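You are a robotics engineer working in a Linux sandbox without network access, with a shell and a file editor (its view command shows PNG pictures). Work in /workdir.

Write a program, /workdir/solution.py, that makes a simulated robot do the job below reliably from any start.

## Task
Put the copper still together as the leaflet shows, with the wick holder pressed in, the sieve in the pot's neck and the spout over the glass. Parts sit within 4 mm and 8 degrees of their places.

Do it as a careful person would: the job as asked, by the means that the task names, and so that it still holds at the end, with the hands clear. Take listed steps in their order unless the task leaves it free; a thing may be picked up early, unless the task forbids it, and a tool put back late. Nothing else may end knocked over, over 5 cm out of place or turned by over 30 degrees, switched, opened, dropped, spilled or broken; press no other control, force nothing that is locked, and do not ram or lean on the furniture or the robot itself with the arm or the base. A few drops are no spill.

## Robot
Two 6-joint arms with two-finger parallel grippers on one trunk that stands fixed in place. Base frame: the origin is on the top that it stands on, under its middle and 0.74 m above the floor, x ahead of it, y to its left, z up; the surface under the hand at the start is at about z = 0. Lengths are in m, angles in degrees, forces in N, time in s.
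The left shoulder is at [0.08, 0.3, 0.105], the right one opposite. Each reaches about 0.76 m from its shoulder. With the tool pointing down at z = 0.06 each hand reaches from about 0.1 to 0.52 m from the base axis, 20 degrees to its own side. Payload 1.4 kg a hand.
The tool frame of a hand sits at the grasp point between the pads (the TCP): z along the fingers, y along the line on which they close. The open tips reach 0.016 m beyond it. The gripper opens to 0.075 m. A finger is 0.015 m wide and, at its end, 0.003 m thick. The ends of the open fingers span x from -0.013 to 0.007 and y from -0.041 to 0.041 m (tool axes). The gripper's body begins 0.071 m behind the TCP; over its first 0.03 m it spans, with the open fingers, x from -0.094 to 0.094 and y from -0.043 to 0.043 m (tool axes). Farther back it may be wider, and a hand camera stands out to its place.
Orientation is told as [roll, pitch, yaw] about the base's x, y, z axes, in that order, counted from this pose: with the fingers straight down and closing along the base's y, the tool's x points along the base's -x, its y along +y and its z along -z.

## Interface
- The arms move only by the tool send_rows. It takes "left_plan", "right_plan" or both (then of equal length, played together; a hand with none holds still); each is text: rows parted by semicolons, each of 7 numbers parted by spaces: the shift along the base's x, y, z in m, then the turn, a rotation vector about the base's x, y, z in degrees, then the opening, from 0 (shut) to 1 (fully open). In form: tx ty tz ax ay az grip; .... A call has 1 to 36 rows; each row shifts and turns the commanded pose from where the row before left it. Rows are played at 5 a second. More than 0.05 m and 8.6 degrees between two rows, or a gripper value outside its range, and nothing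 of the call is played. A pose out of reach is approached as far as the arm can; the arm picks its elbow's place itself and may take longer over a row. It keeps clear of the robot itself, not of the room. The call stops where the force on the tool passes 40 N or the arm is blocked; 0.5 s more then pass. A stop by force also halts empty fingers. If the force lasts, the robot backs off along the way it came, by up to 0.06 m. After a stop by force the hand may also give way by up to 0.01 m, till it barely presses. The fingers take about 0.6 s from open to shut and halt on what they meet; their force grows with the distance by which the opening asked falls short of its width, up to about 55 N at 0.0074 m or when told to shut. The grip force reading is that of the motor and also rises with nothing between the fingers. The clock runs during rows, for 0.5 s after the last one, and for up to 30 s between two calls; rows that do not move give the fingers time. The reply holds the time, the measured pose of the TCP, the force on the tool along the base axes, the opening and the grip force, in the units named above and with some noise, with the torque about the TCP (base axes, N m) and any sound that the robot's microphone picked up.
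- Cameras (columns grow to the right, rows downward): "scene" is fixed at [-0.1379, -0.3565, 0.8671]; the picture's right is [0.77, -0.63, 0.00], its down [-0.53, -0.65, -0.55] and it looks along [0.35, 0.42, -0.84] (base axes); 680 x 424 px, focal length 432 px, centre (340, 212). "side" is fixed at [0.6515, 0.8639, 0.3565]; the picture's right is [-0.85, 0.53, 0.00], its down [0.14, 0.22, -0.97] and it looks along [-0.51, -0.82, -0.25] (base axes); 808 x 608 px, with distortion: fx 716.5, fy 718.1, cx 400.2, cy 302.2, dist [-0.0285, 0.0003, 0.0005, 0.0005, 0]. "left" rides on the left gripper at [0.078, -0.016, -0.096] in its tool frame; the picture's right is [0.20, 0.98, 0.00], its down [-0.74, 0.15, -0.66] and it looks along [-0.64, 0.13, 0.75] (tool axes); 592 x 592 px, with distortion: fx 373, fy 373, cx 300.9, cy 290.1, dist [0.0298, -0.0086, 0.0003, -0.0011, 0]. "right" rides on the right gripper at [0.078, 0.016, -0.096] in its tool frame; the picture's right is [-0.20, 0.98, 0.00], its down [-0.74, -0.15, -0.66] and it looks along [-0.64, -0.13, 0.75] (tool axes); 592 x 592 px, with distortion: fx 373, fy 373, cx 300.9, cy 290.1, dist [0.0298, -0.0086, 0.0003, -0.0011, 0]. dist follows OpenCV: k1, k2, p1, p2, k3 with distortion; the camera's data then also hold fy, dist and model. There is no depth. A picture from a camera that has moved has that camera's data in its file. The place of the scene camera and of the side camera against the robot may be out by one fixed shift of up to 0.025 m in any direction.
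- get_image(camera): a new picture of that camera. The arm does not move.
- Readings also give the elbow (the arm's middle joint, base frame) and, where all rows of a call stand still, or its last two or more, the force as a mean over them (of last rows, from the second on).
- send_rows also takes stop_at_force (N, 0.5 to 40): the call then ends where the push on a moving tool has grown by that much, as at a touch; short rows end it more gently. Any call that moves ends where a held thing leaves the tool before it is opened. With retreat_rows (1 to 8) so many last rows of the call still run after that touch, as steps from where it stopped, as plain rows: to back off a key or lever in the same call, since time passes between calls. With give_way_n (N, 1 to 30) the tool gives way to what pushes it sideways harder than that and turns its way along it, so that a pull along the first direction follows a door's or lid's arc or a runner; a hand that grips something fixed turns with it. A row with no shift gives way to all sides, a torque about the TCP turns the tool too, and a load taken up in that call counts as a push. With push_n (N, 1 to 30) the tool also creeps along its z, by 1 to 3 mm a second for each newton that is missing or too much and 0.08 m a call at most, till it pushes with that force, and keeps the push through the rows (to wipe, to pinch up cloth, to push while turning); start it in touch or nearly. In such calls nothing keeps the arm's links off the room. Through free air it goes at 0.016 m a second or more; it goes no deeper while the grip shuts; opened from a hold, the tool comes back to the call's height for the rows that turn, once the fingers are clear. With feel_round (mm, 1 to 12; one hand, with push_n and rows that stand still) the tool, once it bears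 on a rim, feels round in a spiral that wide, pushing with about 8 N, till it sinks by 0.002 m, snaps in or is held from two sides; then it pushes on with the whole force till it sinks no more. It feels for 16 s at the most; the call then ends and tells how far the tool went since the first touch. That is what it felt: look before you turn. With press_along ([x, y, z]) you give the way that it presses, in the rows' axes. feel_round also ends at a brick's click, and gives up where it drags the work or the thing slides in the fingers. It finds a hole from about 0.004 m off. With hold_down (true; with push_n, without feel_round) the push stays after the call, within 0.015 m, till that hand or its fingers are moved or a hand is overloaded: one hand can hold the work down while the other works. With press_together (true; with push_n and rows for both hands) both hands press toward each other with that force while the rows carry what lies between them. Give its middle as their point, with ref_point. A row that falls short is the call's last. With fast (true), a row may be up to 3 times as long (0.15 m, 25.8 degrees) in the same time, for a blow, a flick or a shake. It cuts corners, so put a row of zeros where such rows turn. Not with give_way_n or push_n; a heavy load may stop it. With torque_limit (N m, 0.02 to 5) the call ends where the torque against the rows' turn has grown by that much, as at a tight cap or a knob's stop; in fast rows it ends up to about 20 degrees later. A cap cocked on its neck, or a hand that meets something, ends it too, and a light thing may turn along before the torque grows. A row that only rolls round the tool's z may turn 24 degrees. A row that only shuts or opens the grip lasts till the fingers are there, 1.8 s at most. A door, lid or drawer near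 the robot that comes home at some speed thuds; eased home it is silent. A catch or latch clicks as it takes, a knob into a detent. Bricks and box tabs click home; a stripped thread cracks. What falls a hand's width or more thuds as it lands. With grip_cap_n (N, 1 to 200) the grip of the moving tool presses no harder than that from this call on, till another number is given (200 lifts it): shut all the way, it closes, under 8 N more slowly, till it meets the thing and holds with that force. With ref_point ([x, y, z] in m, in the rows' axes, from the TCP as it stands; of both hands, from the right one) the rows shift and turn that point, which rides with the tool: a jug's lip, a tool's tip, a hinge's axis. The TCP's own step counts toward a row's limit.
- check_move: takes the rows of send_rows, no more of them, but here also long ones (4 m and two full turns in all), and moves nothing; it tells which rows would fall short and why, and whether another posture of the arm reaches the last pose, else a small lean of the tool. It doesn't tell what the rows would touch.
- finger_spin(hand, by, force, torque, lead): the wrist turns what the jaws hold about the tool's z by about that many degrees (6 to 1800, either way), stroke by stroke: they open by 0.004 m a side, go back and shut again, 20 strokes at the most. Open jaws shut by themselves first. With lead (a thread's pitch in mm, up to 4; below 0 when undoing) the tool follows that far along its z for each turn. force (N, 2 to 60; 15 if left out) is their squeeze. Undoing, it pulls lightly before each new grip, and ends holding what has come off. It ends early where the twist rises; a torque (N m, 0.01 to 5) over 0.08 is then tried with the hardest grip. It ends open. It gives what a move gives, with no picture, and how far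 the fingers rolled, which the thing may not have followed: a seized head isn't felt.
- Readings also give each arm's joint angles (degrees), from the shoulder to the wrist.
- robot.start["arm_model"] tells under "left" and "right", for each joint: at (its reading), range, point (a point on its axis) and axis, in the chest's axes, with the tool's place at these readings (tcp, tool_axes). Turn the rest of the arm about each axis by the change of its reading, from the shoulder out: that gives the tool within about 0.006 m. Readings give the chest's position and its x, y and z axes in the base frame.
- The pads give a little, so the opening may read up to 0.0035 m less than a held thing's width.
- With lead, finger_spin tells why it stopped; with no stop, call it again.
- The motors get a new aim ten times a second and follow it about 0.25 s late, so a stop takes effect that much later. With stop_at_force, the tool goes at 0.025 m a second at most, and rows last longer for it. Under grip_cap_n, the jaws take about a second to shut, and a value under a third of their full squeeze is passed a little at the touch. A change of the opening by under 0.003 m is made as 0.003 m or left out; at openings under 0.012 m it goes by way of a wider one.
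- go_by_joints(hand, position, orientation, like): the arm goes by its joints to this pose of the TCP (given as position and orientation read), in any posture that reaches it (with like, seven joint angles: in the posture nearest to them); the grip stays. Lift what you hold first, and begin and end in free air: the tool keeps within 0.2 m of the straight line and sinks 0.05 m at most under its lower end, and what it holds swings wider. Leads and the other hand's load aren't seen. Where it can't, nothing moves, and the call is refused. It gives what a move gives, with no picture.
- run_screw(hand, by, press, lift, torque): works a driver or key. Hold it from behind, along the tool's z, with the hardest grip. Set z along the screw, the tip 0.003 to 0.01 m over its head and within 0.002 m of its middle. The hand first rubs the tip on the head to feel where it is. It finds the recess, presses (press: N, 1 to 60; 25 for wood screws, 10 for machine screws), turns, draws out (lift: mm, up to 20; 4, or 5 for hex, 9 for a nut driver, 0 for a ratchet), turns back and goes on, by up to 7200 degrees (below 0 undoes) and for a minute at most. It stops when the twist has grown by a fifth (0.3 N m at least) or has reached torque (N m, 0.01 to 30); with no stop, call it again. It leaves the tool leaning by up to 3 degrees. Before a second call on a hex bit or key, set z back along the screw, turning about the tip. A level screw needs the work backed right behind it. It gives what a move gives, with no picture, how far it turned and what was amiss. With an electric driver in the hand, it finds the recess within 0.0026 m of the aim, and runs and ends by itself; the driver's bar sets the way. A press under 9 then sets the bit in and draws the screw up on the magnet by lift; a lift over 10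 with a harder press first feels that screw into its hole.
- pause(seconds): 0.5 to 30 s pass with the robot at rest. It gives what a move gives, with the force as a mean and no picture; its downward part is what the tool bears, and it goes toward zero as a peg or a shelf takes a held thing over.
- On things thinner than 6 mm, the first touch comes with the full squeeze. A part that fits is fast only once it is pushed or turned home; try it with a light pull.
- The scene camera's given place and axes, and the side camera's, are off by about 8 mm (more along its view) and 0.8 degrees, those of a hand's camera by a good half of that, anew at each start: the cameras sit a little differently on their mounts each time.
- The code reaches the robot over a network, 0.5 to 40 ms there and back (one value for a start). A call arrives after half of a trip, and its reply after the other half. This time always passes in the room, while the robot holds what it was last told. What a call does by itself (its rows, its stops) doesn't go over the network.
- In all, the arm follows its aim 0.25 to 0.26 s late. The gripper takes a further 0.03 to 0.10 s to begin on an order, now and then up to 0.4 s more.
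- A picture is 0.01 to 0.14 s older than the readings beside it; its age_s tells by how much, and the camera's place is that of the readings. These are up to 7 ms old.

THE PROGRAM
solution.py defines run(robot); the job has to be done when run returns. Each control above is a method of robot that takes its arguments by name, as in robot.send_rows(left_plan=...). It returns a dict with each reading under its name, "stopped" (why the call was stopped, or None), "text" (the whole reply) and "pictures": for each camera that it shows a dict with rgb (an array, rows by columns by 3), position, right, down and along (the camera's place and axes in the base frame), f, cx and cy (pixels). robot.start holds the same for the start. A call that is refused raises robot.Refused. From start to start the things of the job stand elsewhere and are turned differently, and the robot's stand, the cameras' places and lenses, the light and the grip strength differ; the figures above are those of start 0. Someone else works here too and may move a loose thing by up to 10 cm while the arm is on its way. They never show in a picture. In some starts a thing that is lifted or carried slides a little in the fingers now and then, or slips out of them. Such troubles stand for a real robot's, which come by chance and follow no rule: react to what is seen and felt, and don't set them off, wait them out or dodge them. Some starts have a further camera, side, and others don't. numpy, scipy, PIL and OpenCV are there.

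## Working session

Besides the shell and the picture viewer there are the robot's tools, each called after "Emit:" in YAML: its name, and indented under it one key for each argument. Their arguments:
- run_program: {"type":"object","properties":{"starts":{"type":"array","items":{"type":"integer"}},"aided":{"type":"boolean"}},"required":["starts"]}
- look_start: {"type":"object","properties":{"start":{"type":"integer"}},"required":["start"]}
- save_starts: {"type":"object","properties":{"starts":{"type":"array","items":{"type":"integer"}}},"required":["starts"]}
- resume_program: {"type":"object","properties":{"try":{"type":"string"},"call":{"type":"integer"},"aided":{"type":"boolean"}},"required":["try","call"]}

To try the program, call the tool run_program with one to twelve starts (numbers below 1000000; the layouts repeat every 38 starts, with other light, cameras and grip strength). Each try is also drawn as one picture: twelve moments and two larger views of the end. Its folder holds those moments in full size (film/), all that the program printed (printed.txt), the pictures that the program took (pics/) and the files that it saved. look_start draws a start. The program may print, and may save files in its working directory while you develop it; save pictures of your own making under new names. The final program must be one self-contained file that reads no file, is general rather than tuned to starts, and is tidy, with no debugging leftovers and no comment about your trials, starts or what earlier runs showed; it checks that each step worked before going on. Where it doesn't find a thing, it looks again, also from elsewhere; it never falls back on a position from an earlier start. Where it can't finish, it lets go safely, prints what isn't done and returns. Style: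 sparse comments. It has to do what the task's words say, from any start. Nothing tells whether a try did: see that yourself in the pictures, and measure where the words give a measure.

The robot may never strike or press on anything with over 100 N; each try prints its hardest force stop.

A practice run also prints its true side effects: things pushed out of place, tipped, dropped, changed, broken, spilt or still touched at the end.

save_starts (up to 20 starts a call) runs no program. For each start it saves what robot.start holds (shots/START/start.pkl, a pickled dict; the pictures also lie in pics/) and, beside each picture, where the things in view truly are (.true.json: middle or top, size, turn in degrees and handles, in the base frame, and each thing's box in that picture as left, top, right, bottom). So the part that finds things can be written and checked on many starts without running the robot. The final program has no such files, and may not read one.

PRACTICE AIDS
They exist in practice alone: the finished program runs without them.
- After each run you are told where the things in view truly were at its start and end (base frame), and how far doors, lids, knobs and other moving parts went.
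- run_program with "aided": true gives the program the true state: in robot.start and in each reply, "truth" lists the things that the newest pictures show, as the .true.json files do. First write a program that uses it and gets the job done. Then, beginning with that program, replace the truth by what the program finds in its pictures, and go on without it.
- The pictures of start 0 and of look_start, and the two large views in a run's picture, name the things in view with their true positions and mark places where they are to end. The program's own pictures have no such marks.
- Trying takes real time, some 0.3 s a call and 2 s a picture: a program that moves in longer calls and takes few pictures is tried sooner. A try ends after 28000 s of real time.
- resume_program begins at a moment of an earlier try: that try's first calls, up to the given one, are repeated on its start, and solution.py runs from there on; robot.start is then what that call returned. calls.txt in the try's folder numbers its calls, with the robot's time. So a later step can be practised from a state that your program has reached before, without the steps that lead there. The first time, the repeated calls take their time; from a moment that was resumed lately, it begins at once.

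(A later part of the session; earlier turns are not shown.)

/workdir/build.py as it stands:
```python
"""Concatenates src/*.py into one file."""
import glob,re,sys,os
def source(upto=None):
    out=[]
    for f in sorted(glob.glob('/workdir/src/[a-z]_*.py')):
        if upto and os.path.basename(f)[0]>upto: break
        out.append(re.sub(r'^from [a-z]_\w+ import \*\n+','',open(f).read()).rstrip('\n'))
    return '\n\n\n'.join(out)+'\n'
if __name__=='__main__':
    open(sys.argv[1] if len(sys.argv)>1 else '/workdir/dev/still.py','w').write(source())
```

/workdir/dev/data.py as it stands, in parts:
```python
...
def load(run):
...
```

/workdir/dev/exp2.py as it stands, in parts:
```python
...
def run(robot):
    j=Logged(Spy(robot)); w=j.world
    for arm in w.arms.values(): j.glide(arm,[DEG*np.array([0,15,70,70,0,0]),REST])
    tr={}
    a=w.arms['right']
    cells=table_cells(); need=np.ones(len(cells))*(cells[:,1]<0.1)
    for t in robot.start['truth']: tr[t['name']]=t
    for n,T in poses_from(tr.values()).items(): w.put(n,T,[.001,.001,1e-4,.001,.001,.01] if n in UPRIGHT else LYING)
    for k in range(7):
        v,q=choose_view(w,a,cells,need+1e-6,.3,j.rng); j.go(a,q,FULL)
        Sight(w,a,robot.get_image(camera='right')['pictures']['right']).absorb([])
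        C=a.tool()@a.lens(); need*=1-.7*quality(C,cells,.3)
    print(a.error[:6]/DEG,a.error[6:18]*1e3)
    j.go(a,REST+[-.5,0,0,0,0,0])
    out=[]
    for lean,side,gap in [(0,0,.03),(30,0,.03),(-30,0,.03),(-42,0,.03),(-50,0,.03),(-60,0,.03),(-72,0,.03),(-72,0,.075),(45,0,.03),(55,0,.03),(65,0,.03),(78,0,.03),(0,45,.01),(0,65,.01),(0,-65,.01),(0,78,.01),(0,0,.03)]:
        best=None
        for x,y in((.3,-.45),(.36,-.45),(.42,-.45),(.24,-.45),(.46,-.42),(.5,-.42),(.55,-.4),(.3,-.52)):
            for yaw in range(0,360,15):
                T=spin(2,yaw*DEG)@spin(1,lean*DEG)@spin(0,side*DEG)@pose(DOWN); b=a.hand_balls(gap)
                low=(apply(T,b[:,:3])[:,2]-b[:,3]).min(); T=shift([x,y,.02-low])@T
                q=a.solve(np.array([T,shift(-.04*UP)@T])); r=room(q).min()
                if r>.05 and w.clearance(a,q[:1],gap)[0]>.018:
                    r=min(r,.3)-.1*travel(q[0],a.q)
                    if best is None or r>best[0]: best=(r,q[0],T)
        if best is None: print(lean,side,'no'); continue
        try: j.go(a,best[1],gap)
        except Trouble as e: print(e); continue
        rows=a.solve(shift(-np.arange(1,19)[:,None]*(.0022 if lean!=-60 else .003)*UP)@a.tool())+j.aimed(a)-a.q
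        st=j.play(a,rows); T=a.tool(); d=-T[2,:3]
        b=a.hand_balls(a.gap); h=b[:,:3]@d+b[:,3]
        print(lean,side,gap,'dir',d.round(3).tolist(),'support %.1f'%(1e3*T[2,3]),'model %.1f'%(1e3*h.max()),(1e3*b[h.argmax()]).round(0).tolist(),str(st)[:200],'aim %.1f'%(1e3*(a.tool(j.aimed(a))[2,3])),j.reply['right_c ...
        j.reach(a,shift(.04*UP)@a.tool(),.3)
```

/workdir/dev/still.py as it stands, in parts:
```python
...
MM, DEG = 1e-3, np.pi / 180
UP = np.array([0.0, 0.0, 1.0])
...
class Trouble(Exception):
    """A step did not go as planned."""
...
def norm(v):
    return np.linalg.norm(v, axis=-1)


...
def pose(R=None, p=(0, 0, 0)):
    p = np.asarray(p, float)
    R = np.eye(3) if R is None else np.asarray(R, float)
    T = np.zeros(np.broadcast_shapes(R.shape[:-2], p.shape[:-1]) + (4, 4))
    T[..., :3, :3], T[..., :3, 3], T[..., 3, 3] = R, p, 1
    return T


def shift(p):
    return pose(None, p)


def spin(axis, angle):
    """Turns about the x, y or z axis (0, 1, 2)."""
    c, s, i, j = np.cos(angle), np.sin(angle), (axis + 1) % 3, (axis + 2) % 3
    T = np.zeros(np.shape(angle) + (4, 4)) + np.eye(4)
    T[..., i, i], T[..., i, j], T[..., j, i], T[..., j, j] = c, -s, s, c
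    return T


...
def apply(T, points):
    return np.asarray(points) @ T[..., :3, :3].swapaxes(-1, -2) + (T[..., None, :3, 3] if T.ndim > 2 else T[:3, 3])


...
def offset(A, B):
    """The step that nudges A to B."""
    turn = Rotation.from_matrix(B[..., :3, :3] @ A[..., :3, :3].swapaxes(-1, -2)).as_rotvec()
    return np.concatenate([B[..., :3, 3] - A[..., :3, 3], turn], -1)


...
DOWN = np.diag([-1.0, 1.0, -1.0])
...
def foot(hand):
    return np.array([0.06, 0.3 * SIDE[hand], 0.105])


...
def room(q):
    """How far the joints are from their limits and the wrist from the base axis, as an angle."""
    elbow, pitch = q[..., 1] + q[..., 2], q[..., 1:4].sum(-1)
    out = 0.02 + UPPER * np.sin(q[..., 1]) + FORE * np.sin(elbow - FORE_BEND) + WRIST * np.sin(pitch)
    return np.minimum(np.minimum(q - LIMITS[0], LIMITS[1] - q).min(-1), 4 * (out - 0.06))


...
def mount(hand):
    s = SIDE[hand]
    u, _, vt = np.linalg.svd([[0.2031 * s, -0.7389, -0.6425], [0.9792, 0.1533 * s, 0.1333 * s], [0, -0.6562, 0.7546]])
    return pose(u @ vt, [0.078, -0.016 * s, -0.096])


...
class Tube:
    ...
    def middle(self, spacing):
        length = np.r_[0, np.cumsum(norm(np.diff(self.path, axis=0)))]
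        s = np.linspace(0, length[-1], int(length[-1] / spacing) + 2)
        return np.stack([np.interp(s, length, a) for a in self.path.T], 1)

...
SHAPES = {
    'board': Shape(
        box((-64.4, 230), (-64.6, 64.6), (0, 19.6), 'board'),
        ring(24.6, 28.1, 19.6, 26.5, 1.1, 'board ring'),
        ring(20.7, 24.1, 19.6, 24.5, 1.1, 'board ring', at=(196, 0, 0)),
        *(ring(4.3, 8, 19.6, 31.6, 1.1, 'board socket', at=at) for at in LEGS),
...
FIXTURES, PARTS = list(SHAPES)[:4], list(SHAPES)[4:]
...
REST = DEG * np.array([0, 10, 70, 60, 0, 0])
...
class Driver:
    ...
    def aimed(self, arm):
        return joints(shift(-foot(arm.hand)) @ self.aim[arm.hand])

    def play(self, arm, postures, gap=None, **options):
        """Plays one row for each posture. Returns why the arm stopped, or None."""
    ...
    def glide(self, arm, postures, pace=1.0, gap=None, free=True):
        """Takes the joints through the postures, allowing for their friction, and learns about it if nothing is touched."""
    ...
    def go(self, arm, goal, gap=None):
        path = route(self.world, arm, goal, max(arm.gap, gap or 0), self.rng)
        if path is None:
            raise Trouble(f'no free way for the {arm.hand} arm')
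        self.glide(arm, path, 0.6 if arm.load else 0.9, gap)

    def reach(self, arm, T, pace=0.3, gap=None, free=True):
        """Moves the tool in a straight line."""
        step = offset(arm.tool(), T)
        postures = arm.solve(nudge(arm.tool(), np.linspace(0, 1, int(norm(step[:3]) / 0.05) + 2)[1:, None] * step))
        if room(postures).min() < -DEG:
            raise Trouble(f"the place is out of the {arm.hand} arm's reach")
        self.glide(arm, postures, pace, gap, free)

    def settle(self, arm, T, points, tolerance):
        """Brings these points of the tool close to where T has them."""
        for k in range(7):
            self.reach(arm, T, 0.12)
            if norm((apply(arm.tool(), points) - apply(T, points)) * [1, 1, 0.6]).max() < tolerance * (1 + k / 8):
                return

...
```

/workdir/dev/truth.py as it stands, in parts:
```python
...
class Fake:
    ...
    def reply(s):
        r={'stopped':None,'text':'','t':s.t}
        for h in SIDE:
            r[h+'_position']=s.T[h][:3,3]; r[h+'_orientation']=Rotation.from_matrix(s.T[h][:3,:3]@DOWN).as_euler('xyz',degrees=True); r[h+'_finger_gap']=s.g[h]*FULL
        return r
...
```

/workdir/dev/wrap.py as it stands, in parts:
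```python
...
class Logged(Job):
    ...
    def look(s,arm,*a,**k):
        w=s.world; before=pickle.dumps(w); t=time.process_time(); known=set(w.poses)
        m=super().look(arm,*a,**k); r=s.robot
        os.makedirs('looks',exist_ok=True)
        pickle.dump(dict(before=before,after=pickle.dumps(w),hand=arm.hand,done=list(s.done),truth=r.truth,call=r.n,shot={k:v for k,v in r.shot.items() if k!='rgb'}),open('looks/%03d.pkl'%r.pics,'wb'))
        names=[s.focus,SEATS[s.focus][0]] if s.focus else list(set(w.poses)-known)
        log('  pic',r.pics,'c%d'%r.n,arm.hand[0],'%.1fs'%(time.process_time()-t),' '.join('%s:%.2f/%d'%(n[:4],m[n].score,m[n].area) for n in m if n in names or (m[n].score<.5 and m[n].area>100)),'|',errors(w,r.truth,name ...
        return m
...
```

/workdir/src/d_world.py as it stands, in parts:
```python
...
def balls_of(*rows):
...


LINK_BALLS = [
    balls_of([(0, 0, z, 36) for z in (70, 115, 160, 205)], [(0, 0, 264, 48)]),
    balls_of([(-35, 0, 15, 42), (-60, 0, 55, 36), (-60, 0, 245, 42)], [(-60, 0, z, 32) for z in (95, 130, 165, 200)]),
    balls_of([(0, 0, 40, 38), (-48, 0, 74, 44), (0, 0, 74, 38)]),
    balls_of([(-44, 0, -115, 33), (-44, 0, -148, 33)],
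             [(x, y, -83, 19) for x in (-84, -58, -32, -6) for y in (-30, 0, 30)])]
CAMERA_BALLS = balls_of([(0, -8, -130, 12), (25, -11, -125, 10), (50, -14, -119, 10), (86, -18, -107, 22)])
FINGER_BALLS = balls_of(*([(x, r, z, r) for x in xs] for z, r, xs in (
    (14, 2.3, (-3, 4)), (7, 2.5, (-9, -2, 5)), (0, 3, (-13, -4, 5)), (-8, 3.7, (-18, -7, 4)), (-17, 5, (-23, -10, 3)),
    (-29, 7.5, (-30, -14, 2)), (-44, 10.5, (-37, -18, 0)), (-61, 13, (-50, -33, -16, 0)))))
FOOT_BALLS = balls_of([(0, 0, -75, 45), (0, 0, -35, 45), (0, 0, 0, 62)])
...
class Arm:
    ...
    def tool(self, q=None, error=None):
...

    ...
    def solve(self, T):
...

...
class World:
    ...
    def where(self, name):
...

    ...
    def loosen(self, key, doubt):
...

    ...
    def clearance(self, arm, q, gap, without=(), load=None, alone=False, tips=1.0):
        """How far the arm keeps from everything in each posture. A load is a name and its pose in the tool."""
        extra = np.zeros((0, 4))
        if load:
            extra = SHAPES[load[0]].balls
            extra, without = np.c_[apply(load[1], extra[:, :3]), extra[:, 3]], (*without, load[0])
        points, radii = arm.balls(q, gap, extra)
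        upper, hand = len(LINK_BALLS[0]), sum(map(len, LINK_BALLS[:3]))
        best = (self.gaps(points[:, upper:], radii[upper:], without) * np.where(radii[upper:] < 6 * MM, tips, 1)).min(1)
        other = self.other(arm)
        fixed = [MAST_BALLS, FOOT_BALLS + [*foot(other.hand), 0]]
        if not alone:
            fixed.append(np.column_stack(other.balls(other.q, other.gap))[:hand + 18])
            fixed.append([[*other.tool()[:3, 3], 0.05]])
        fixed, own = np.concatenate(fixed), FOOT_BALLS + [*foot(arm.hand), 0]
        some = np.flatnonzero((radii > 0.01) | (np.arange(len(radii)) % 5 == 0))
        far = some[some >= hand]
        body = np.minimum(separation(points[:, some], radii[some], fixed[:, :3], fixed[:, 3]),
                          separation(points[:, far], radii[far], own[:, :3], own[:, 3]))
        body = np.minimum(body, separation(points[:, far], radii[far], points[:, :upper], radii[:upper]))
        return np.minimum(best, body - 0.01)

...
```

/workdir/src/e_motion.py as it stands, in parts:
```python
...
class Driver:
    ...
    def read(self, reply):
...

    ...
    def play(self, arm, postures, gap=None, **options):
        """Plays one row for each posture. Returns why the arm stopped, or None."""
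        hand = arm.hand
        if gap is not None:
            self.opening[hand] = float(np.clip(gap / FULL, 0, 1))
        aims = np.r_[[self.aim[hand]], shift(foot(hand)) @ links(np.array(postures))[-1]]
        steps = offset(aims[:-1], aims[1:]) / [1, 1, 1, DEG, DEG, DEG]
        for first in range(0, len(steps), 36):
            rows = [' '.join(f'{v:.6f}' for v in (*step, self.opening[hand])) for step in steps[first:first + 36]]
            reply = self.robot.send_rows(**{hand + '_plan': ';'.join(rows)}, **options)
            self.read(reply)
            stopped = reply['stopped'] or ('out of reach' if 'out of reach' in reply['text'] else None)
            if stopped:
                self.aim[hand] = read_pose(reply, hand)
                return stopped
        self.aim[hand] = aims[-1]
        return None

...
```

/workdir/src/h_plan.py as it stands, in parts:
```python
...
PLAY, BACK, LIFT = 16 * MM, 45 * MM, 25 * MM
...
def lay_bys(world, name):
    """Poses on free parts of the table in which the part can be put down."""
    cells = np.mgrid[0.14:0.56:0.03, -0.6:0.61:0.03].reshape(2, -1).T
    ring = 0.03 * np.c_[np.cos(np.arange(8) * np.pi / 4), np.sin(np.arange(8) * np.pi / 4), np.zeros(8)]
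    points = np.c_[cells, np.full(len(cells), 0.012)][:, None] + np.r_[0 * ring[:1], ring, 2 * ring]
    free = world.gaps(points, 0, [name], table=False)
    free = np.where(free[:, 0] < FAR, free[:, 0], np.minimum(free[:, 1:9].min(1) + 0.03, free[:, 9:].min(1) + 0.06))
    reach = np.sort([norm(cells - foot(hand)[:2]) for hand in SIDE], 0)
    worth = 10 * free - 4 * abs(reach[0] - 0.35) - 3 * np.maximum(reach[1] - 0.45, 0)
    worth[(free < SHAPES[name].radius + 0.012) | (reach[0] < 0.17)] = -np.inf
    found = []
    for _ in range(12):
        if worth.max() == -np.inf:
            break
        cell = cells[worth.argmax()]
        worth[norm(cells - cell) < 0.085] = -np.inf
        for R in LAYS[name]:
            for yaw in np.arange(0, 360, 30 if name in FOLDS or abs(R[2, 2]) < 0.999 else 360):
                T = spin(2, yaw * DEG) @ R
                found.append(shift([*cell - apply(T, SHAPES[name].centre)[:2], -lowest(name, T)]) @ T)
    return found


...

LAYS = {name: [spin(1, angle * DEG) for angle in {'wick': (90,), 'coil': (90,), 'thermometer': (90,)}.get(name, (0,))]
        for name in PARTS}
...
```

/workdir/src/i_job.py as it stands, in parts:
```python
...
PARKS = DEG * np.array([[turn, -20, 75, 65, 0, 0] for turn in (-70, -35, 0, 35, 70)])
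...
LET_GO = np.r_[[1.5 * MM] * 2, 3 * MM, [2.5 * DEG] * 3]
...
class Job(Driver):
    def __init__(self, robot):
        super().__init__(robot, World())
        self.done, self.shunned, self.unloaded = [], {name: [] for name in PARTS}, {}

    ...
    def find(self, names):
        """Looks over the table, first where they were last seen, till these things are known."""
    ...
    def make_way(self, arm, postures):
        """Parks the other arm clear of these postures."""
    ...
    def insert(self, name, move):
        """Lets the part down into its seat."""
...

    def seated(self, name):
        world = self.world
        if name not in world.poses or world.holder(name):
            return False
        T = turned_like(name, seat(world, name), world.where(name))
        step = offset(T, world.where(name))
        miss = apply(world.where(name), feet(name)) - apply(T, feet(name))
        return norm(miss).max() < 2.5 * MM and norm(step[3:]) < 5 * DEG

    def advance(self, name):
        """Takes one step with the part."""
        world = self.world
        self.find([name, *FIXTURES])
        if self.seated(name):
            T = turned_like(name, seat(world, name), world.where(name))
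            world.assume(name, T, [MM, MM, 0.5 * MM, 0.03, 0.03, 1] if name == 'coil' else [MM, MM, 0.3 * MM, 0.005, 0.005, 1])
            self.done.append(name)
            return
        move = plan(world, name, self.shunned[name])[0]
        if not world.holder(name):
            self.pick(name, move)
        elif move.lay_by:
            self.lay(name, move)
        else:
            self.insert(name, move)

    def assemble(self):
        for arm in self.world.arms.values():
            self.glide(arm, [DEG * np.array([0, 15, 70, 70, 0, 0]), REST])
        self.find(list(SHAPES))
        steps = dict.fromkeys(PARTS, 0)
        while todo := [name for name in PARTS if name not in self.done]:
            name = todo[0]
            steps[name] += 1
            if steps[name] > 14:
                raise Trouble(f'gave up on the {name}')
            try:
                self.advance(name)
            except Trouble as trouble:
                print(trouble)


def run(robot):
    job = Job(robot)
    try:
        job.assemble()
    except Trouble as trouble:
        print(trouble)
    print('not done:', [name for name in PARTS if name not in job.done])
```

```bash
cd /workdir; python3 - <<'EOF'
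s=open('src/e_motion.py').read()
s=s.replace("""        steps = offset(aims[:-1], aims[1:]) / [1, 1, 1, DEG, DEG, DEG]
""","""        steps = offset(aims[:-1], aims[1:]) / [1, 1, 1, DEG, DEG, DEG]
        pieces = 1 + np.maximum(norm(steps[:, :3]) / 0.049, norm(steps[:, 3:]) / 8.5).astype(int)
        steps = np.repeat(steps / pieces[:, None], pieces, 0)
""")
open('src/e_motion.py','w').write(s)
s=open('dev/exp2.py').read()
s=s.replace("((.3,-.45),(.36,-.45),(.42,-.45),(.24,-.45),(.46,-.42),(.5,-.42),(.55,-.4),(.3,-.52))","[(x,y) for x in(.3,.36,.42,.48,.54) for y in(-.36,-.4,-.44)]")
s=s.replace("if r>.05 and","if r>.05 and apply(T,b[:,:3])[:,1].min()>-.49 and")
s=s.replace("(.0022 if lean!=-60 else .003)","(.0022 if lean not in(-60,-55) else .0028)").replace("(-60,0,.03),","(-55,0,.03),(-60,0,.03),").replace("(45,0,.03),","(38,0,.03),(45,0,.03),(45,0,.075),").replace("(65,0,.03),","(65,0,.03),(65,0,.075),")
s=s.replace("str(st)[:200],","T[:2,3].round(2).tolist(),")
s=s.replace("for k in range(7):","for k in range(10):").replace("need+1e-6,.3,","need+1e-6,.3 if k<5 else .2,")
open('dev/exp2.py','w').write(s)
EOF
python3 build.py
```

```text
(no output)
```

Emit:
run_program:
  starts: [68]
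  aided: true

```text
start 68: the program ran to its end; ended at 254 s after 86 calls; force stops 0; side effects: none; picture: runs/018_start68/film.png
truly, at the start (base frame, m): spirit burner middle [0.248, 0.225, 0.015], turned 41.0 degrees; iron trivet middle [0.206, 0.066, 0.034], turned 163.0 degrees; copper pot middle [0.559, 0.399, 0.045], turned -1.0 degrees; herb sieve middle [0.335, 0.338, 0.019], turned -1.0 degrees; copper column middle [0.471, 0.006, 0.029], turned 12.0 degrees; copper onion dome middle [0.509, 0.526, 0.037], turned -107.0 degrees; small glass middle [0.092, -0.155, 0.02], turned 89.0 degrees; copper cooling pail middle [0.385, -0.192, 0.045], turned 116.0 degrees; copper coil middle [0.197, -0.119, 0.024], turned 31.0 degrees; swan neck pipe middle [0.47, -0.235, 0.077], turned -90.0 degrees; round thermometer middle [0.235, -0.031, 0.016], turned -67.0 degrees; wick holder middle [0.438, 0.11, 0.011], turned -167.0 degrees; leaflet middle [0.648, 0.025, 0.133], turned -90.0 degrees
truly, at the end (base frame, m): spirit burner middle [0.248, 0.225, 0.015], turned 41.0 degrees; iron trivet middle [0.206, 0.066, 0.034], turned 163.0 degrees; copper pot middle [0.559, 0.399, 0.045], turned -1.0 degrees; herb sieve middle [0.335, 0.338, 0.019], turned -1.0 degrees; copper column middle [0.471, 0.006, 0.029], turned 12.0 degrees; copper onion dome middle [0.509, 0.526, 0.037], turned -107.0 degrees; small glass middle [0.092, -0.155, 0.02], turned 89.0 degrees; copper cooling pail middle [0.385, -0.192, 0.045], turned 116.0 degrees; copper coil middle [0.197, -0.119, 0.024], turned 31.0 degrees; swan neck pipe middle [0.47, -0.235, 0.077], turned -90.0 degrees; round thermometer middle [0.235, -0.031, 0.016], turned -67.0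 degrees; wick holder middle [0.438, 0.11, 0.011], turned -167.0 degrees; leaflet middle [0.648, 0.025, 0.133], turned -90.0 degrees
8.0, 14.0, 2.0] [0.36, -0.36] aim -6.0 [-1.0, -3.5, 10.6]
-30 0 0.03 dir [0.505, 0.012, 0.863] support 16.1 model 16.6 [4.0, 18.0, 14.0, 2.0] [0.48, -0.44] aim -5.9 [-3.5, -0.3, 14.3]
-42 0 0.03 dir [0.687, 0.008, 0.727] support 15.5 model 15.4 [4.0, 18.0, 14.0, 2.0] [0.54, -0.4] aim -7.5 [-3.5, -2.4, 11.4]
-50 0 0.03 dir [0.784, 0.007, 0.621] support 14.7 model 23.0 [86.0, 18.0, -107.0, 22.0] [0.54, -0.36] aim -4.1 [-2.8, -1.1, 6.7]
-55 0 0.03 dir [0.826, 0.027, 0.563] support 22.7 model 33.2 [86.0, 18.0, -107.0, 22.0] [0.54, -0.36] aim 8.5 [-0.4, -1.1, 6.2]
-60 0 0.03 dir [0.874, 0.019, 0.486] support 36.0 model 45.5 [86.0, 18.0, -107.0, 22.0] [0.54, -0.36] aim 20.4 [-1.6, -0.8, 6.0]
-72 0 0.03 dir [0.953, 0.01, 0.302] support 64.2 model 71.9 [86.0, 18.0, -107.0, 22.0] [0.54, -0.36] aim 47.3 [-1.3, 0.2, 7.6]
-72 0 0.075 dir [0.952, -0.007, 0.307] support 63.1 model 70.9 [86.0, 18.0, -107.0, 22.0] [0.54, -0.36] aim 45.5 [-2.9, -0.6, 5.7]
38 0 0.03 dir [-0.626, 0.025, 0.779] support 16.8 model 15.5 [-3.0, 17.0, 14.0, 2.0] [0.42, -0.36] aim -9.0 [-5.8, 0.2, 16.6]
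45 0 0.03 dir [-0.736, -0.002, 0.677] support 31.3 model 24.6 [-84.0, -30.0, -83.0, 19.0] [0.42, -0.36] aim -2.9 [-5.4, 0.4, 18.1]
45 0 0.075 dir [-0.719, -0.001, 0.695] support 28.7 model 21.7 [-84.0, -30.0, -83.0, 19.0] [0.42, -0.36] aim -5.4 [-5.9, -0.6, 18.3]
55 0 0.03 dir [-0.846, -0.001, 0.532] support 49.4 model 45.9 [-84.0, -30.0, -83.0, 19.0] [0.42, -0.36] aim 17.8 [-6.4, 0.7, 14.7]
65 0 0.03 dir [-0.932, 0.004, 0.362] support 65.9 model 67.4 [-84.0, 30.0, -83.0, 19.0] [0.3, -0.36] aim 44.3 [-11.2, -3.9, 21.5]
65 0 0.075 dir [-0.934, 0.004, 0.356] support 65.8 model 68.0 [-84.0, 30.0, -83.0, 19.0] [0.3, -0.36] aim 37.1 [-11.8, -1.9, 25.3]
78 0 0.03 dir [-0.979, 0.015, 0.203] support 87.3 model 84.8 [-84.0, 30.0, -83.0, 19.0] [0.3, -0.36] aim 62.0 [0.4, 2.4, 7.5]
0 45 0.01 dir [-0.02, -0.723, 0.691] support 14.3 model 16.9 [-3.0, -7.0, 14.0, 2.0] [0.35, -0.36] aim -9.0 [-7.7, -6.5, 14.6]
0 65 0.01 dir [0.006, -0.924, 0.381] support 11.0 model 15.0 [-6.0, -30.0, -83.0, 19.0] [0.42, -0.36] aim -6.5 [-2.9, -1.0, 8.9]
0 -65 0.01 dir [-0.031, 0.931, 0.364] support 15.1 model 19.3 [-84.0, 30.0, -83.0, 19.0] [0.49, -0.36] aim -7.0 [-4.9, -1.3, 10.1]
0 78 0.01 dir [0.0, -0.985, 0.175] support 28.1 model 34.0 [-6.0, -30.0, -83.0, 19.0] [0.42, -0.36] aim 14.9 [-2.5, 0.6, 9.3]
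0 0 0.03 dir [-0.018, 0.029, 0.999] support 14.8 model 16.8 [-3.0, 17.0, 14.0, 2.0] [0.29, -0.39] aim -4.9 [-2.8, -1.4, 20.6]
```

```bash
cd /workdir; python3 - <<'EOF'
import re
s=open('src/d_world.py').read()
s=s.replace("""CAMERA_BALLS = balls_of([(0, -8, -130, 12), (25, -11, -125, 10), (50, -14, -119, 10), (86, -18, -107, 22)])""",
"""CAMERA_BALLS = balls_of([(0, -8, -130, 12), (25, -11, -125, 10), (50, -14, -119, 10), (86, -18, -107, 14)],
                        [(*apply(mount('left'), MM * np.array([x, y, z - 13.5])) / MM, 7)
                         for x in (-7.5, 7.5) for y in (-7.5, 7.5) for z in (-7.5, 7.5)])""")
s=s.replace("(-61, 13, (-50, -33, -16, 0)))))","(-63, 12, (-84, -67, -50, -33, -16, 0)))))")
s=s.replace("[:hand + 18])","[:hand + len(LINK_BALLS[3]) + 4])")
open('src/d_world.py','w').write(s)
s=open('src/h_plan.py').read()
s=s.replace("cells = np.mgrid[0.14:0.56:0.03, -0.6:0.61:0.03].reshape(2, -1).T","cells = apply(world.where('board'), np.mgrid[-0.42:0.55:0.03, -0.21:0.25:0.03, :1].reshape(3, -1).T)[:, :2]")
open('src/h_plan.py','w').write(s)
s=open('src/i_job.py').read()
s=s.replace("""    def seated(self, name):""","""    def press(self, name):
        \"\"\"Pushes the part home with a fingertip on either side of its middle.\"\"\"
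        world = self.world
        arm, frame = plan_press(world, name)

        def target(height):
            return shift(apply(world.where(name), [0, 0, COLLAR]) + height * UP) @ frame

        self.make_way(arm, arm.solve(target(BACK)[None]))
        self.go(arm, arm.solve(target(BACK)), STRADDLE)
        self.look(arm)
        self.reach(arm, target(0.012), 0.2)
        self.look(arm)
        self.settle(arm, target(2 * MM), [0.015 * UP], 0.8 * MM)
        idle, force = np.array(self.reply[arm.hand + '_contact_force']), np.zeros(3)
        try:
            for _ in range(12):
                step = np.clip((force - PUSH * UP) / 1500, -0.012, 0.012) - 0.001 * UP
                self.play(arm, arm.solve(shift(np.linspace(0, step, 4)[[1, 2, 3, 3]]) @ arm.tool(self.aimed(arm))))
                force = np.array(self.reply[arm.hand + '_contact_force']) - idle
                print('force', force, 1e3 * (arm.tool() - target(0))[:3, 3], self.reply['text'][-200:])
                if force[2] > PUSH - 2:
                    self.pressed = True
                    break
        finally:
            self.reach(arm, target(0.004), 0.1, free=False)
            self.reach(arm, target(BACK), 0.2)
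        world.loosen(name, LET_GO)
        self.look(arm)

    def seated(self, name):""")
s=s.replace("""        if self.seated(name):
""","""        if name == 'wick' and not self.pressed and self.seated(name, 0.012):
            return self.press(name)
        if self.seated(name):
""")
s=s.replace("def seated(self, name):","def seated(self, name, proud=0.0):").replace("        return norm(miss).max() < 2.5 * MM and norm(step[3:]) < 5 * DEG","        miss[:, 2] -= np.clip(miss[:, 2], 0, proud)\n        return norm(miss).max() < 2.5 * MM and norm(step[3:]) < 5 * DEG + 10 * proud")
s=s.replace("self.done, self.shunned, self.unloaded = [], {name: [] for name in PARTS}, {}","self.done, self.shunned, self.unloaded, self.pressed = [], {name: [] for name in PARTS}, {}, False")
s=s.replace("""    def assemble(self):
        for arm in self.world.arms.values():
            self.glide(arm, [DEG * np.array([0, 15, 70, 70, 0, 0]), REST])
        self.find(list(SHAPES))
""","""    def assemble(self):
        if not self.world.poses:
            for arm in self.world.arms.values():
                self.glide(arm, [DEG * np.array([0, 15, 70, 70, 0, 0]), REST])
            self.find(list(SHAPES))
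""")
s=s[:s.index("def run(robot):")].rstrip()+"""

    def work(self):
        try:
            self.assemble()
        except Trouble as trouble:
            print(trouble)
        for arm in self.world.arms.values():
            try:
                self.go(arm, PARKS[2])
            except Trouble as trouble:
                print(trouble)
        print('not done:', [name for name in PARTS if name not in self.done])


def run(robot):
    Job(robot).work()
"""
open('src/i_job.py','w').write(s)
s=open('src/h_plan.py').read()
s=s.replace("""LAYS = {name""","""COLLAR, STRADDLE, PUSH = 21.7 * MM, 10 * MM, 32


def plan_press(world, name):
    \"\"\"The arm, and the tool's pose from the top of the part, for a push with the fingertips.\"\"\"
    yaw, lean = DEG * np.mgrid[0:360:15, -40:31:10].reshape(2, -1)
    frames = spin(2, yaw) @ spin(1, lean) @ pose(DOWN) @ shift(np.c_[5 * np.sign(lean), 0 * lean, 0 * lean - 15.5] * MM)
    tools, options = shift(apply(world.where(name), [0, 0, COLLAR])) @ frames, []
    for arm in world.arms.values():
        q = arm.solve(shift(np.array([-0.05, 0, BACK])[:, None, None] * UP) @ tools)
        spare = np.min([world.clearance(arm, some, STRADDLE, [name], alone=True) for some in q[1:]], 0)
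        cost = (lean / 0.5) ** 2 + norm(tools[:, :2, 3] - foot(arm.hand)[:2]) - np.minimum(room(q).min(0), 0.2) * 5
        cost[(room(q).min(0) < 2 * DEG) | (spare < 4 * MM)] = np.inf
        options.append((cost.min(), arm, frames[cost.argmin()]))
    cost, arm, frame = min(options, key=lambda option: option[0])
    if cost == np.inf:
        raise Trouble(f'no way to press the {name}')
    return arm, frame


LAYS = {name""")
open('src/h_plan.py','w').write(s)
EOF
cat > solution.py <<'EOF'
import sys; sys.path.insert(0,'/workdir/dev')
from wrap import run
EOF
python3 build.py; cd dev; python3 -c "
import wrap
from wrap import *
print(CAMERA_BALLS*1e3)"; tail -2 ../tmp/train2.log; cat train.py
```

```text
[[   0.    -8.  -130.    12. ]
 [  25.   -11.  -125.    10. ]
 [  50.   -14.  -119.    10. ]
 [  86.   -18.  -107.    14. ]
 [  95.5  -27.3 -106.9    7. ]
 [  85.9  -25.3  -95.6    7. ]
 [  84.4  -25.  -116.8    7. ]
 [  74.8  -23.  -105.4    7. ]
 [  98.6  -12.6 -106.9    7. ]
 [  88.9  -10.6  -95.6    7. ]
 [  87.5  -10.3 -116.8    7. ]
 [  77.8   -8.3 -105.4    7. ]]
6000 0.69 0.6874
6500 0.74 0.6823
import os,sys; os.environ.setdefault('OPENBLAS_NUM_THREADS','1')
import numpy as np,cv2,pickle,time,glob
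from scipy.linalg.blas import sgemm
cv2.setNumThreads(1)
from still import LABELS,OWNER,SHAPES
NC=len(LABELS); F=np.float32
WID=[16,32,40,48,48]; HEAD=24
def shapes():
    S=[(9*12,WID[0])]
    for l,b in zip(range(1,5),(1,2,1,1)):
        S+=[(4*WID[l-1],WID[l])]+[(9*WID[l],WID[l])]*b
    for l in (3,2,1): S+=[(WID[l+1],WID[l]),(9*WID[l],WID[l])]
    return S+[(WID[1],4*HEAD),(9*WID[0],HEAD),(HEAD,NC)]
def init(rng):
    W=[]
    for i,(a,b) in enumerate(shapes()):
        w=np.zeros((a+1,b),F); w[:-1]=rng.normal(0,1,(a,b))*np.sqrt((0.6 if a%9==0 and i else 1.3)/a); W.append(w)
    W[-1][:-1]*=.3; W[-1][-1,2:]=-3
    return W
def acc(c,a,b): sgemm(1.,b.T,a.T,1.,c.T,overwrite_c=True)
class V:
    def __init__(s,x): s.x=x; s.g=None
    def add(s,g): s.g=g if s.g is None else s.g+g
class Tape:
    def __init__(s,W): s.W=W; s.G=[None]*len(W); s.i=0; s.t=[]
    def conv(s,v,relu=False,need=True):
        i=s.i; s.i+=1; W=s.W[i]; n,h,w,c=v.x.shape; co=W.shape[1]
        if len(W)==c+1:
            X=v.x.reshape(-1,c); y=X@W[:-1]; y+=W[-1]
            if relu: np.maximum(y,0,out=y)
            o=V(y.reshape(n,h,w,co))
            def back():
                g=o.g.reshape(-1,co)
                if relu: g=g*(y>0)
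                s.G[i]=np.r_[X.T@g,np.ones((1,len(g)),F)@g]; v.add((g@W[:-1].T).reshape(v.x.shape))
        else:
            R=w+1; M=n*(h+1)*R; P=np.zeros((M+2*R+2,c),F); P[R+1:R+1+M].reshape(n,h+1,R,c)[:,:h,:w]=v.x
            offs=[a*R+b for a in range(3) for b in range(3)]; Y=np.empty((M,co),F); Y[:]=W[-1]; B=2048
            for m in range(0,M,B):
                e=min(M,m+B)
                for k,f in enumerate(offs): acc(Y[m:e],P[m+f:e+f],W[k*c:(k+1)*c])
            y=Y.reshape(n,h+1,R,co)[:,:h,:w]; y=np.maximum(y,0) if relu else y.copy(); o=V(y)
            def back():
                Q=np.zeros((M+2*R+2,co),F); g=Q[R+1:R+1+M]; g.reshape(n,h+1,R,co)[:,:h,:w]=o.g*(y>0) if relu else o.g
                G=np.zeros_like(W); G[-1]=np.ones(M,F)@g; D=np.zeros((M,c),F) if need else None
                WT=[np.ascontiguousarray(W[k*c:(k+1)*c].T) for k in range(9)]
                for m in range(0,M,B):
                    e=min(M,m+B)
                    for k,f in enumerate(offs):
                        sgemm(1.,g[m:e].T,P[m+f:e+f].T,1.,G[k*c:(k+1)*c].T,trans_b=True,overwrite_c=True)
                        if need: acc(D[m:e],Q[m+2*R+2-f:e+2*R+2-f],WT[k])
                s.G[i]=G
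                if need: v.add(D.reshape(n,h+1,R,c)[:,:h,:w])
        s.t.append(back); return o
    def op(s,v,f,b):
        o=V(f(v.x)); s.t.append(lambda:v.add(b(o.g))); return o
    def plus(s,a,b,relu=False):
        y=a.x+b.x
        if relu: np.maximum(y,0,out=y)
        o=V(y)
        def back():
            g=o.g*(y>0) if relu else o.g; a.add(g); b.add(g)
        s.t.append(back); return o
def fold(x): n,h,w,c=x.shape; return x.reshape(n,h//2,2,w//2,2*c).swapaxes(2,3).reshape(n,h//2,w//2,4*c)
def unfold(x): n,h,w,c=x.shape; return x.reshape(n,h,w,2,c//2).swapaxes(2,3).reshape(n,2*h,2*w,c//4)
def halve(g): g=g[:,::2]+g[:,1::2]; return g[:,:,::2]+g[:,:,1::2]
def net(t,x):
    sk=[t.conv(V(fold(x)),True,False)]
    for b in (1,2,1,1):
        v=t.conv(t.op(sk[-1],fold,unfold),True)
        for _ in range(b): v=t.plus(v,t.conv(v,True))
        sk.append(v)
    for s in sk[3:0:-1]:
        v=t.plus(t.op(t.conv(v),lambda x:x.repeat(2,1).repeat(2,2),halve),s,True); v=t.plus(v,t.conv(v,True))
    a=t.op(t.conv(v),unfold,fold)
    return t.plus(a,t.conv(sk[0]),True)
CW=np.r_[.5,.5,[{'leaflet':.4,'board':.6,'strip':.7,'rack':.8,'pot':1,'pail':1,'pail inside':1}.get(l,3 if l.split()[0] in('wick','thermometer','sieve') or l in('pail spout','pipe end','pipe well','coil stem','trivet leg') else 1.5) for l in LABELS[2:]],np.zeros(256-NC)].astype(F)
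def grads(W,x,lab,rng):
    t=Tape(W); v=net(t,x); n,h,w,c=v.x.shape
    L=fold(lab[...,None]).reshape(-1,4); edge=np.stack([cv2.morphologyEx(l[::2,::2],cv2.MORPH_GRADIENT,np.ones((3,3),'u1'))>0 for l in lab]).ravel()
    cw=CW[L]; wt=cw.max(1)*(cw.min(1)>0)*(1+2*edge); keep=np.where(edge,1,np.where(L[:,0]>1,.4,.15)).astype(F)
    i=np.flatnonzero((rng.random(len(L),F)<keep)&(wt>0)); wt=(wt[i]/keep[i]/len(L)).astype(F); L=L[i]
    X=v.x.reshape(-1,c)[i]; z=W[-1][:-1].T@X.T+W[-1][-1][:,None]; z-=z.max(0); p=np.exp(np.maximum(z,-30)); s=p.sum(0); p/=s; a=np.arange(len(i))
    loss=float(wt@(np.log(s)-z[L.T,a].mean(0)))
    for k in range(4): p[L[:,k],a]-=.25
    p*=wt; t.G[-1]=np.r_[X.T@p.T,p.sum(1)[None]]; g=np.zeros((n*h*w,c),F); g[i]=p.T@W[-1][:-1].T; v.g=g.reshape(v.x.shape)
    for b in t.t[::-1]: b()
    return loss,t.G
def ortho(g):
    X=g/(np.linalg.norm(g)+1e-12); T=X.shape[0]>X.shape[1]; X=X.T if T else X
    for _ in range(5): A=X@X.T; X=3.4445*X+(-4.775*A+2.0315*A@A)@X
    return X.T if T else X
def pack(bgr,lab,**more):
    spots={}
    for k in np.unique(lab):
        if 1<k<255:
            y,x=np.nonzero(lab==k)
            if len(y)>12: j=np.random.randint(0,len(y),6); spots.setdefault(int(OWNER[k]),[]).append(np.c_[x[j],y[j]])
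    return dict(jpg=cv2.imencode('.jpg',bgr,[cv2.IMWRITE_JPEG_QUALITY,94,cv2.IMWRITE_JPEG_SAMPLING_FACTOR,cv2.IMWRITE_JPEG_SAMPLING_FACTOR_444])[1],png=cv2.imencode('.png',lab)[1],
                spots={k:np.concatenate(v).astype('i2') for k,v in spots.items()},area={k:int((OWNER[np.minimum(lab,NC-1)]==k)[lab<255].sum()) for k in spots},**more)
def unpack(d): return cv2.imdecode(d['jpg'],1)[:,:,::-1].copy(),cv2.imdecode(d['png'],0)
class Feed:
    def __init__(s,D,rng,size=192):
        s.D,s.rng,s.size=D,rng,size; s.by={}
        for i,d in enumerate(D):
            for k in d['spots']: s.by.setdefault(k,[]).append((i,min(d['area'][k],4000)**.5*d.get('w',1)))
        s.by={k:(np.array([a for a,b in v]),np.cumsum([b for a,b in v])) for k,v in s.by.items()}
        s.keys=[k for k in s.by for _ in range({0:3,1:1,2:1,3:1}.get(k,2))]; s.noise=rng.normal(0,1,(size*3,size*3,3)).astype(F); s.cut=[]; s.pool=[]
    def warp(s,im,lab,c,jit):
        r=s.rng; n=s.size; a=r.uniform(-180,180) if r.random()<.3 else r.normal(0,20); sc=np.exp(r.normal(.03,.2))
        A=cv2.getRotationMatrix2D((0,0),a,sc)[:,:2]@(np.diag([r.choice([-1,1]),1])+r.normal(0,.03,(2,2))); M=np.c_[A,n/2+r.uniform(-jit,jit,2)*n-A@c]
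        return cv2.warpAffine(im,M,(n,n),flags=cv2.INTER_LINEAR,borderMode=cv2.BORDER_REPLICATE if r.random()<.5 else cv2.BORDER_CONSTANT),cv2.warpAffine(lab,M,(n,n),flags=cv2.INTER_NEAREST,borderValue=255)
    def refill(s):
        r=s.rng; k=s.keys[r.integers(len(s.keys))]; ids,cum=s.by[k]; d=s.D[ids[np.searchsorted(cum,r.random()*cum[-1])]]; im,lab=unpack(d)
        x,l=s.warp(im,lab,d['spots'][k][r.integers(len(d['spots'][k]))],.3); s.pool.append((x,l))
        if k>3 and d['area'][k]>400:
            m=(OWNER[np.minimum(l,NC-1)]==k)&(l<255)
            if m.sum()>300 and list(SHAPES)[k]!='glass': s.cut=s.cut[-40:]+[(x.copy(),l.copy(),m)]
        if r.random()<.45: s.pool.append(s.warp(im,lab,r.uniform(70,[520,380]),0))
        else:
            k=list(d['spots'])[r.integers(len(d['spots']))]; s.pool.append(s.warp(im,lab,d['spots'][k][r.integers(len(d['spots'][k]))],.35))
    def one(s):
        r=s.rng; n=s.size
        while len(s.pool)<24: s.refill()
        x,l=s.pool.pop(r.integers(len(s.pool))); x=x.astype(F)
        if s.cut and r.random()<.25:
            y,ly,m=s.cut[r.integers(len(s.cut))]; m=m&(l!=1)&(l!=255); a=cv2.blur(m.astype(F),(2,2) if 0 else (3,3))[...,None]; a=np.clip(a*1.5-.25,0,1); x+=a*(y-x); l=np.where(m,ly,l)
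        if r.random()<.35: x=cv2.GaussianBlur(x,(0,0),r.uniform(.4,1.2))
        elif r.random()<.2: x=x+(x-cv2.GaussianBlur(x,(0,0),1))*r.uniform(0,1)
        sat=np.exp(r.normal(0,.1)); A=(np.eye(3)*sat+(1-sat)/3)*np.exp(r.normal(0,.04,(3,1))+r.normal(0,.16))*np.exp(c:=r.normal(0,.08))
        x=cv2.transform(x,np.c_[A,np.full(3,100*(1-np.exp(c)))]); i,j=r.integers(0,2*n,2); x+=s.noise[i:i+n,j:j+n]*F(abs(r.normal(0,2.5)))
        return np.clip(x,0,255)*F(1/64)-2,l
    def batch(s,n):
        b=[s.one() for _ in range(n)]; return np.stack([a for a,_ in b]),np.stack([a for _,a in b])
if __name__=='__main__':
    out,minutes,lr=sys.argv[1],float(sys.argv[2]),float(sys.argv[3]); start=sys.argv[4]
    D=[d for g in sys.argv[5:] for f in sorted(glob.glob(g)) for d in pickle.load(open(f,'rb'))]
    rng=np.random.default_rng(); W=init(rng) if start=='-' else pickle.load(open(start,'rb')); print(len(D),'pictures',sum(w.size for w in W),'weights',flush=True)
    feed=Feed(D,rng); M=[0*w for w in W]; S=[0*w for w in W]; t0=time.process_time(); it=0; run=[]; E=[w.copy() for w in W]
    while (u:=(time.process_time()-t0)/60/minutes)<1:
        it+=1; G=None
        for _ in range(4):
            loss,g=grads(W,*feed.batch(3),rng); run.append(loss); G=g if G is None else [a+b for a,b in zip(G,g)]
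        gn=np.sqrt(sum((g*g).sum() for g in G)); ref=gn if it==1 else .98*ref+.02*min(gn,2*ref); G=[g*F(min(1,1.5*ref/gn)) for g in G]
        a=F(lr*min(1,it/60)*min(1,(1-u)/.7+.01))
        for i,(w,g,m,s) in enumerate(zip(W,G,M,S)):
            m*=.93; m+=.07*g; s*=.99; s+=.01*g*g; ad=m/(np.sqrt(s/(1-.99**it))+1e-12)
            if i<len(W)-1: w[:-1]*=1-a*.03; w[:-1]-=a*ortho(.93*m[:-1]+.07*g[:-1])*F(max(1,w.shape[1]/w.shape[0])**.5); w[-1]-=.3*a*ad[-1]
            else: w-=.4*a*ad
            E[i]+=.02*(w-E[i])
        if it%500==0: print(it,'%.2f'%u,'%.4f'%np.mean(run),flush=True); run=[]; pickle.dump(E,open(out,'wb'))
    pickle.dump(E,open(out,'wb')); print('done',it)
```

```bash
cd /workdir; cp data/w.pkl data/w1.pkl; cp data/w2.pkl data/w.pkl; python3 -c "import pickle;print(len(pickle.load(open('data/w.pkl','rb'))))"
```

```text
19
```

Emit:
run_program:
  starts: [38,39,41]
  aided: true

```text
start 38: the program ran to its end; ended at 356 s after 138 calls; force stops 0; side effects: none; picture: runs/019_start38/film.png
truly, at the start (base frame, m): spirit burner middle [0.197, 0.389, 0.015], turned 69.0 degrees; iron trivet middle [0.295, 0.432, 0.034], turned -178.0 degrees; copper pot middle [0.442, 0.19, 0.045], turned -54.0 degrees; herb sieve middle [0.469, 0.328, 0.019], turned -72.0 degrees; copper column middle [0.301, 0.331, 0.029], turned -139.0 degrees; copper onion dome middle [0.185, 0.478, 0.037], turned -72.0 degrees; small glass middle [0.142, -0.232, 0.02], turned -20.0 degrees; copper cooling pail middle [0.366, -0.214, 0.045], turned -148.0 degrees; copper coil middle [0.176, 0.186, 0.024], turned 177.0 degrees; swan neck pipe middle [0.47, -0.135, 0.077], turned -90.0 degrees; round thermometer middle [0.447, -0.002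, 0.016], turned -55.0 degrees; wick holder middle [0.388, -0.062, 0.011], turned -98.0 degrees; leaflet middle [0.634, 0.145, 0.133], turned -91.0 degrees
truly, at the end (base frame, m): spirit burner middle [0.197, 0.389, 0.015], turned 69.0 degrees; iron trivet middle [0.295, 0.432, 0.034], turned -178.0 degrees; copper pot middle [0.442, 0.19, 0.045], turned -54.0 degrees; herb sieve middle [0.469, 0.328, 0.019], turned -72.0 degrees; copper column middle [0.301, 0.331, 0.029], turned -139.0 degrees; copper onion dome middle [0.185, 0.478, 0.037], turned -72.0 degrees; small glass middle [0.142, -0.232, 0.02], turned -20.0 degrees; copper cooling pail middle [0.366, -0.214, 0.045], turned -148.0 degrees; copper coil middle [0.176, 0.186, 0.024], turned 177.0 degrees; swan neck pipe middle [0.47, -0.135, 0.077], turned -90.0 degrees; round thermometer middle [0.447, -0.002, 0.016], turned -55.0 degrees; wick holder middle [0.388, -0.062, 0.011], turned -98.0 degrees; leaflet middle [0.634, 0.145, 0.133], turned -91.0 degrees
t 356 calls 138 pics 66 cpu 95 MB 173 todo ['burner', 'wick', 'trivet', 'pot', 'sieve', 'column', 'dome', 'glass', 'pail', 'coil', 'pipe', 'thermometer']

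start 39: the program ran to its end; ended at 355 s after 139 calls; force stops 0; side effects: none; picture: runs/019_start39/film.png
truly, at the start (base frame, m): spirit burner middle [0.286, 0.485, 0.015], turned 22.0 degrees; iron trivet middle [0.512, 0.549, 0.034], turned 121.0 degrees; copper pot middle [0.512, 0.359, 0.045], turned -76.0 degrees; herb sieve middle [0.477, 0.07, 0.019], turned -160.0 degrees; copper column middle [0.427, 0.242, 0.029], turned -14.0 degrees; copper onion dome middle [0.075, 0.16, 0.037], turned -127.0 degrees; small glass middle [0.389, -0.361, 0.02], turned 20.0 degrees; copper cooling pail middle [0.211, -0.063, 0.045], turned 47.0 degrees; copper coil middle [0.229, -0.283, 0.025], turned -87.0 degrees; swan neck pipe middle [0.47, -0.235, 0.077], turned -90.0 degrees; round thermometer middle [0.319, -0.18, 0.016], turned -151.0 degrees; wick holder middle [0.492, -0.086, 0.011], turned 11.0 degrees; leaflet middle [0.634, 0.045, 0.133], turned -91.0 degrees
truly, at the end (base frame, m): spirit burner middle [0.286, 0.485, 0.015], turned 22.0 degrees; iron trivet middle [0.512, 0.549, 0.034], turned 121.0 degrees; copper pot middle [0.512, 0.359, 0.045], turned -76.0 degrees; herb sieve middle [0.477, 0.07, 0.019], turned -160.0 degrees; copper column middle [0.427, 0.242, 0.029], turned -14.0 degrees; copper onion dome middle [0.075, 0.16, 0.037], turned -127.0 degrees; small glass middle [0.389, -0.361, 0.02], turned 20.0 degrees; copper cooling pail middle [0.211, -0.063, 0.045], turned 47.0 degrees; copper coil middle [0.229, -0.283, 0.025], turned -87.0 degrees; swan neck pipe middle [0.47, -0.235, 0.077], turned -90.0 degrees; round thermometer middle [0.319, -0.18, 0.016], turned -151.0 degrees; wick holder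 middle [0.492, -0.086, 0.011], turned 11.0 degrees
t 356 calls 139 pics 66 cpu 102 MB 172 todo ['burner', 'wick', 'trivet', 'pot', 'sieve', 'column', 'dome', 'glass', 'pail', 'coil', 'pipe', 'thermometer']

start 41: the program ran to its end; ended at 159 s after 26 calls; force stops 0; side effects: none; picture: runs/019_start41/film.png
truly, at the start (base frame, m): spirit burner middle [0.194, -0.119, 0.015], turned 178.0 degrees; iron trivet middle [0.165, 0.083, 0.034], turned -138.0 degrees; copper pot middle [0.349, 0.395, 0.045], turned -158.0 degrees; herb sieve middle [0.467, 0.107, 0.019], turned -21.0 degrees; copper column middle [0.434, 0.212, 0.029], turned 99.0 degrees; copper onion dome middle [0.316, 0.255, 0.037], turned -171.0 degrees; small glass middle [0.478, 0.004, 0.02], turned 172.0 degrees; copper cooling pail middle [0.375, -0.345, 0.045], turned -26.0 degrees; copper coil middle [0.279, -0.51, 0.024], turned 2.0 degrees; swan neck pipe middle [0.47, -0.335, 0.077], turned -90.0 degrees; round thermometer middle [0.589, -0.317, 0.016], turned 22.0 degrees; wick holder middle [0.215, -0.252, 0.011], turned -2.0 degrees; leaflet middle [0.649, -0.05, 0.133], turned -90.0 degrees
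truly, at the end (base frame, m): spirit burner middle [0.194, -0.119, 0.015], turned 178.0 degrees; iron trivet middle [0.165, 0.083, 0.034], turned -138.0 degrees; copper pot middle [0.349, 0.395, 0.045], turned -158.0 degrees; herb sieve middle [0.467, 0.107, 0.019], turned -21.0 degrees; copper column middle [0.434, 0.212, 0.029], turned 99.0 degrees; copper onion dome middle [0.316, 0.255, 0.037], turned -171.0 degrees; small glass middle [0.478, 0.004, 0.02], turned 172.0 degrees; copper cooling pail middle [0.375, -0.345, 0.045], turned -26.0 degrees; copper coil middle [0.279, -0.51, 0.024], turned 2.0 degrees; swan neck pipe middle [0.47, -0.335, 0.077], turned -90.0 degrees; round thermometer middle [0.589, -0.317, 0.016], turned 22.0 degrees; wick holder middle [0.215, -0.252, 0.011], turned -2.0 degrees
t 159 calls 26 pics 12 cpu 413 MB 245 todo ['burner', 'wick', 'trivet', 'pot', 'sieve', 'column', 'dome', 'glass', 'pail', 'coil', 'pipe', 'thermometer']
```

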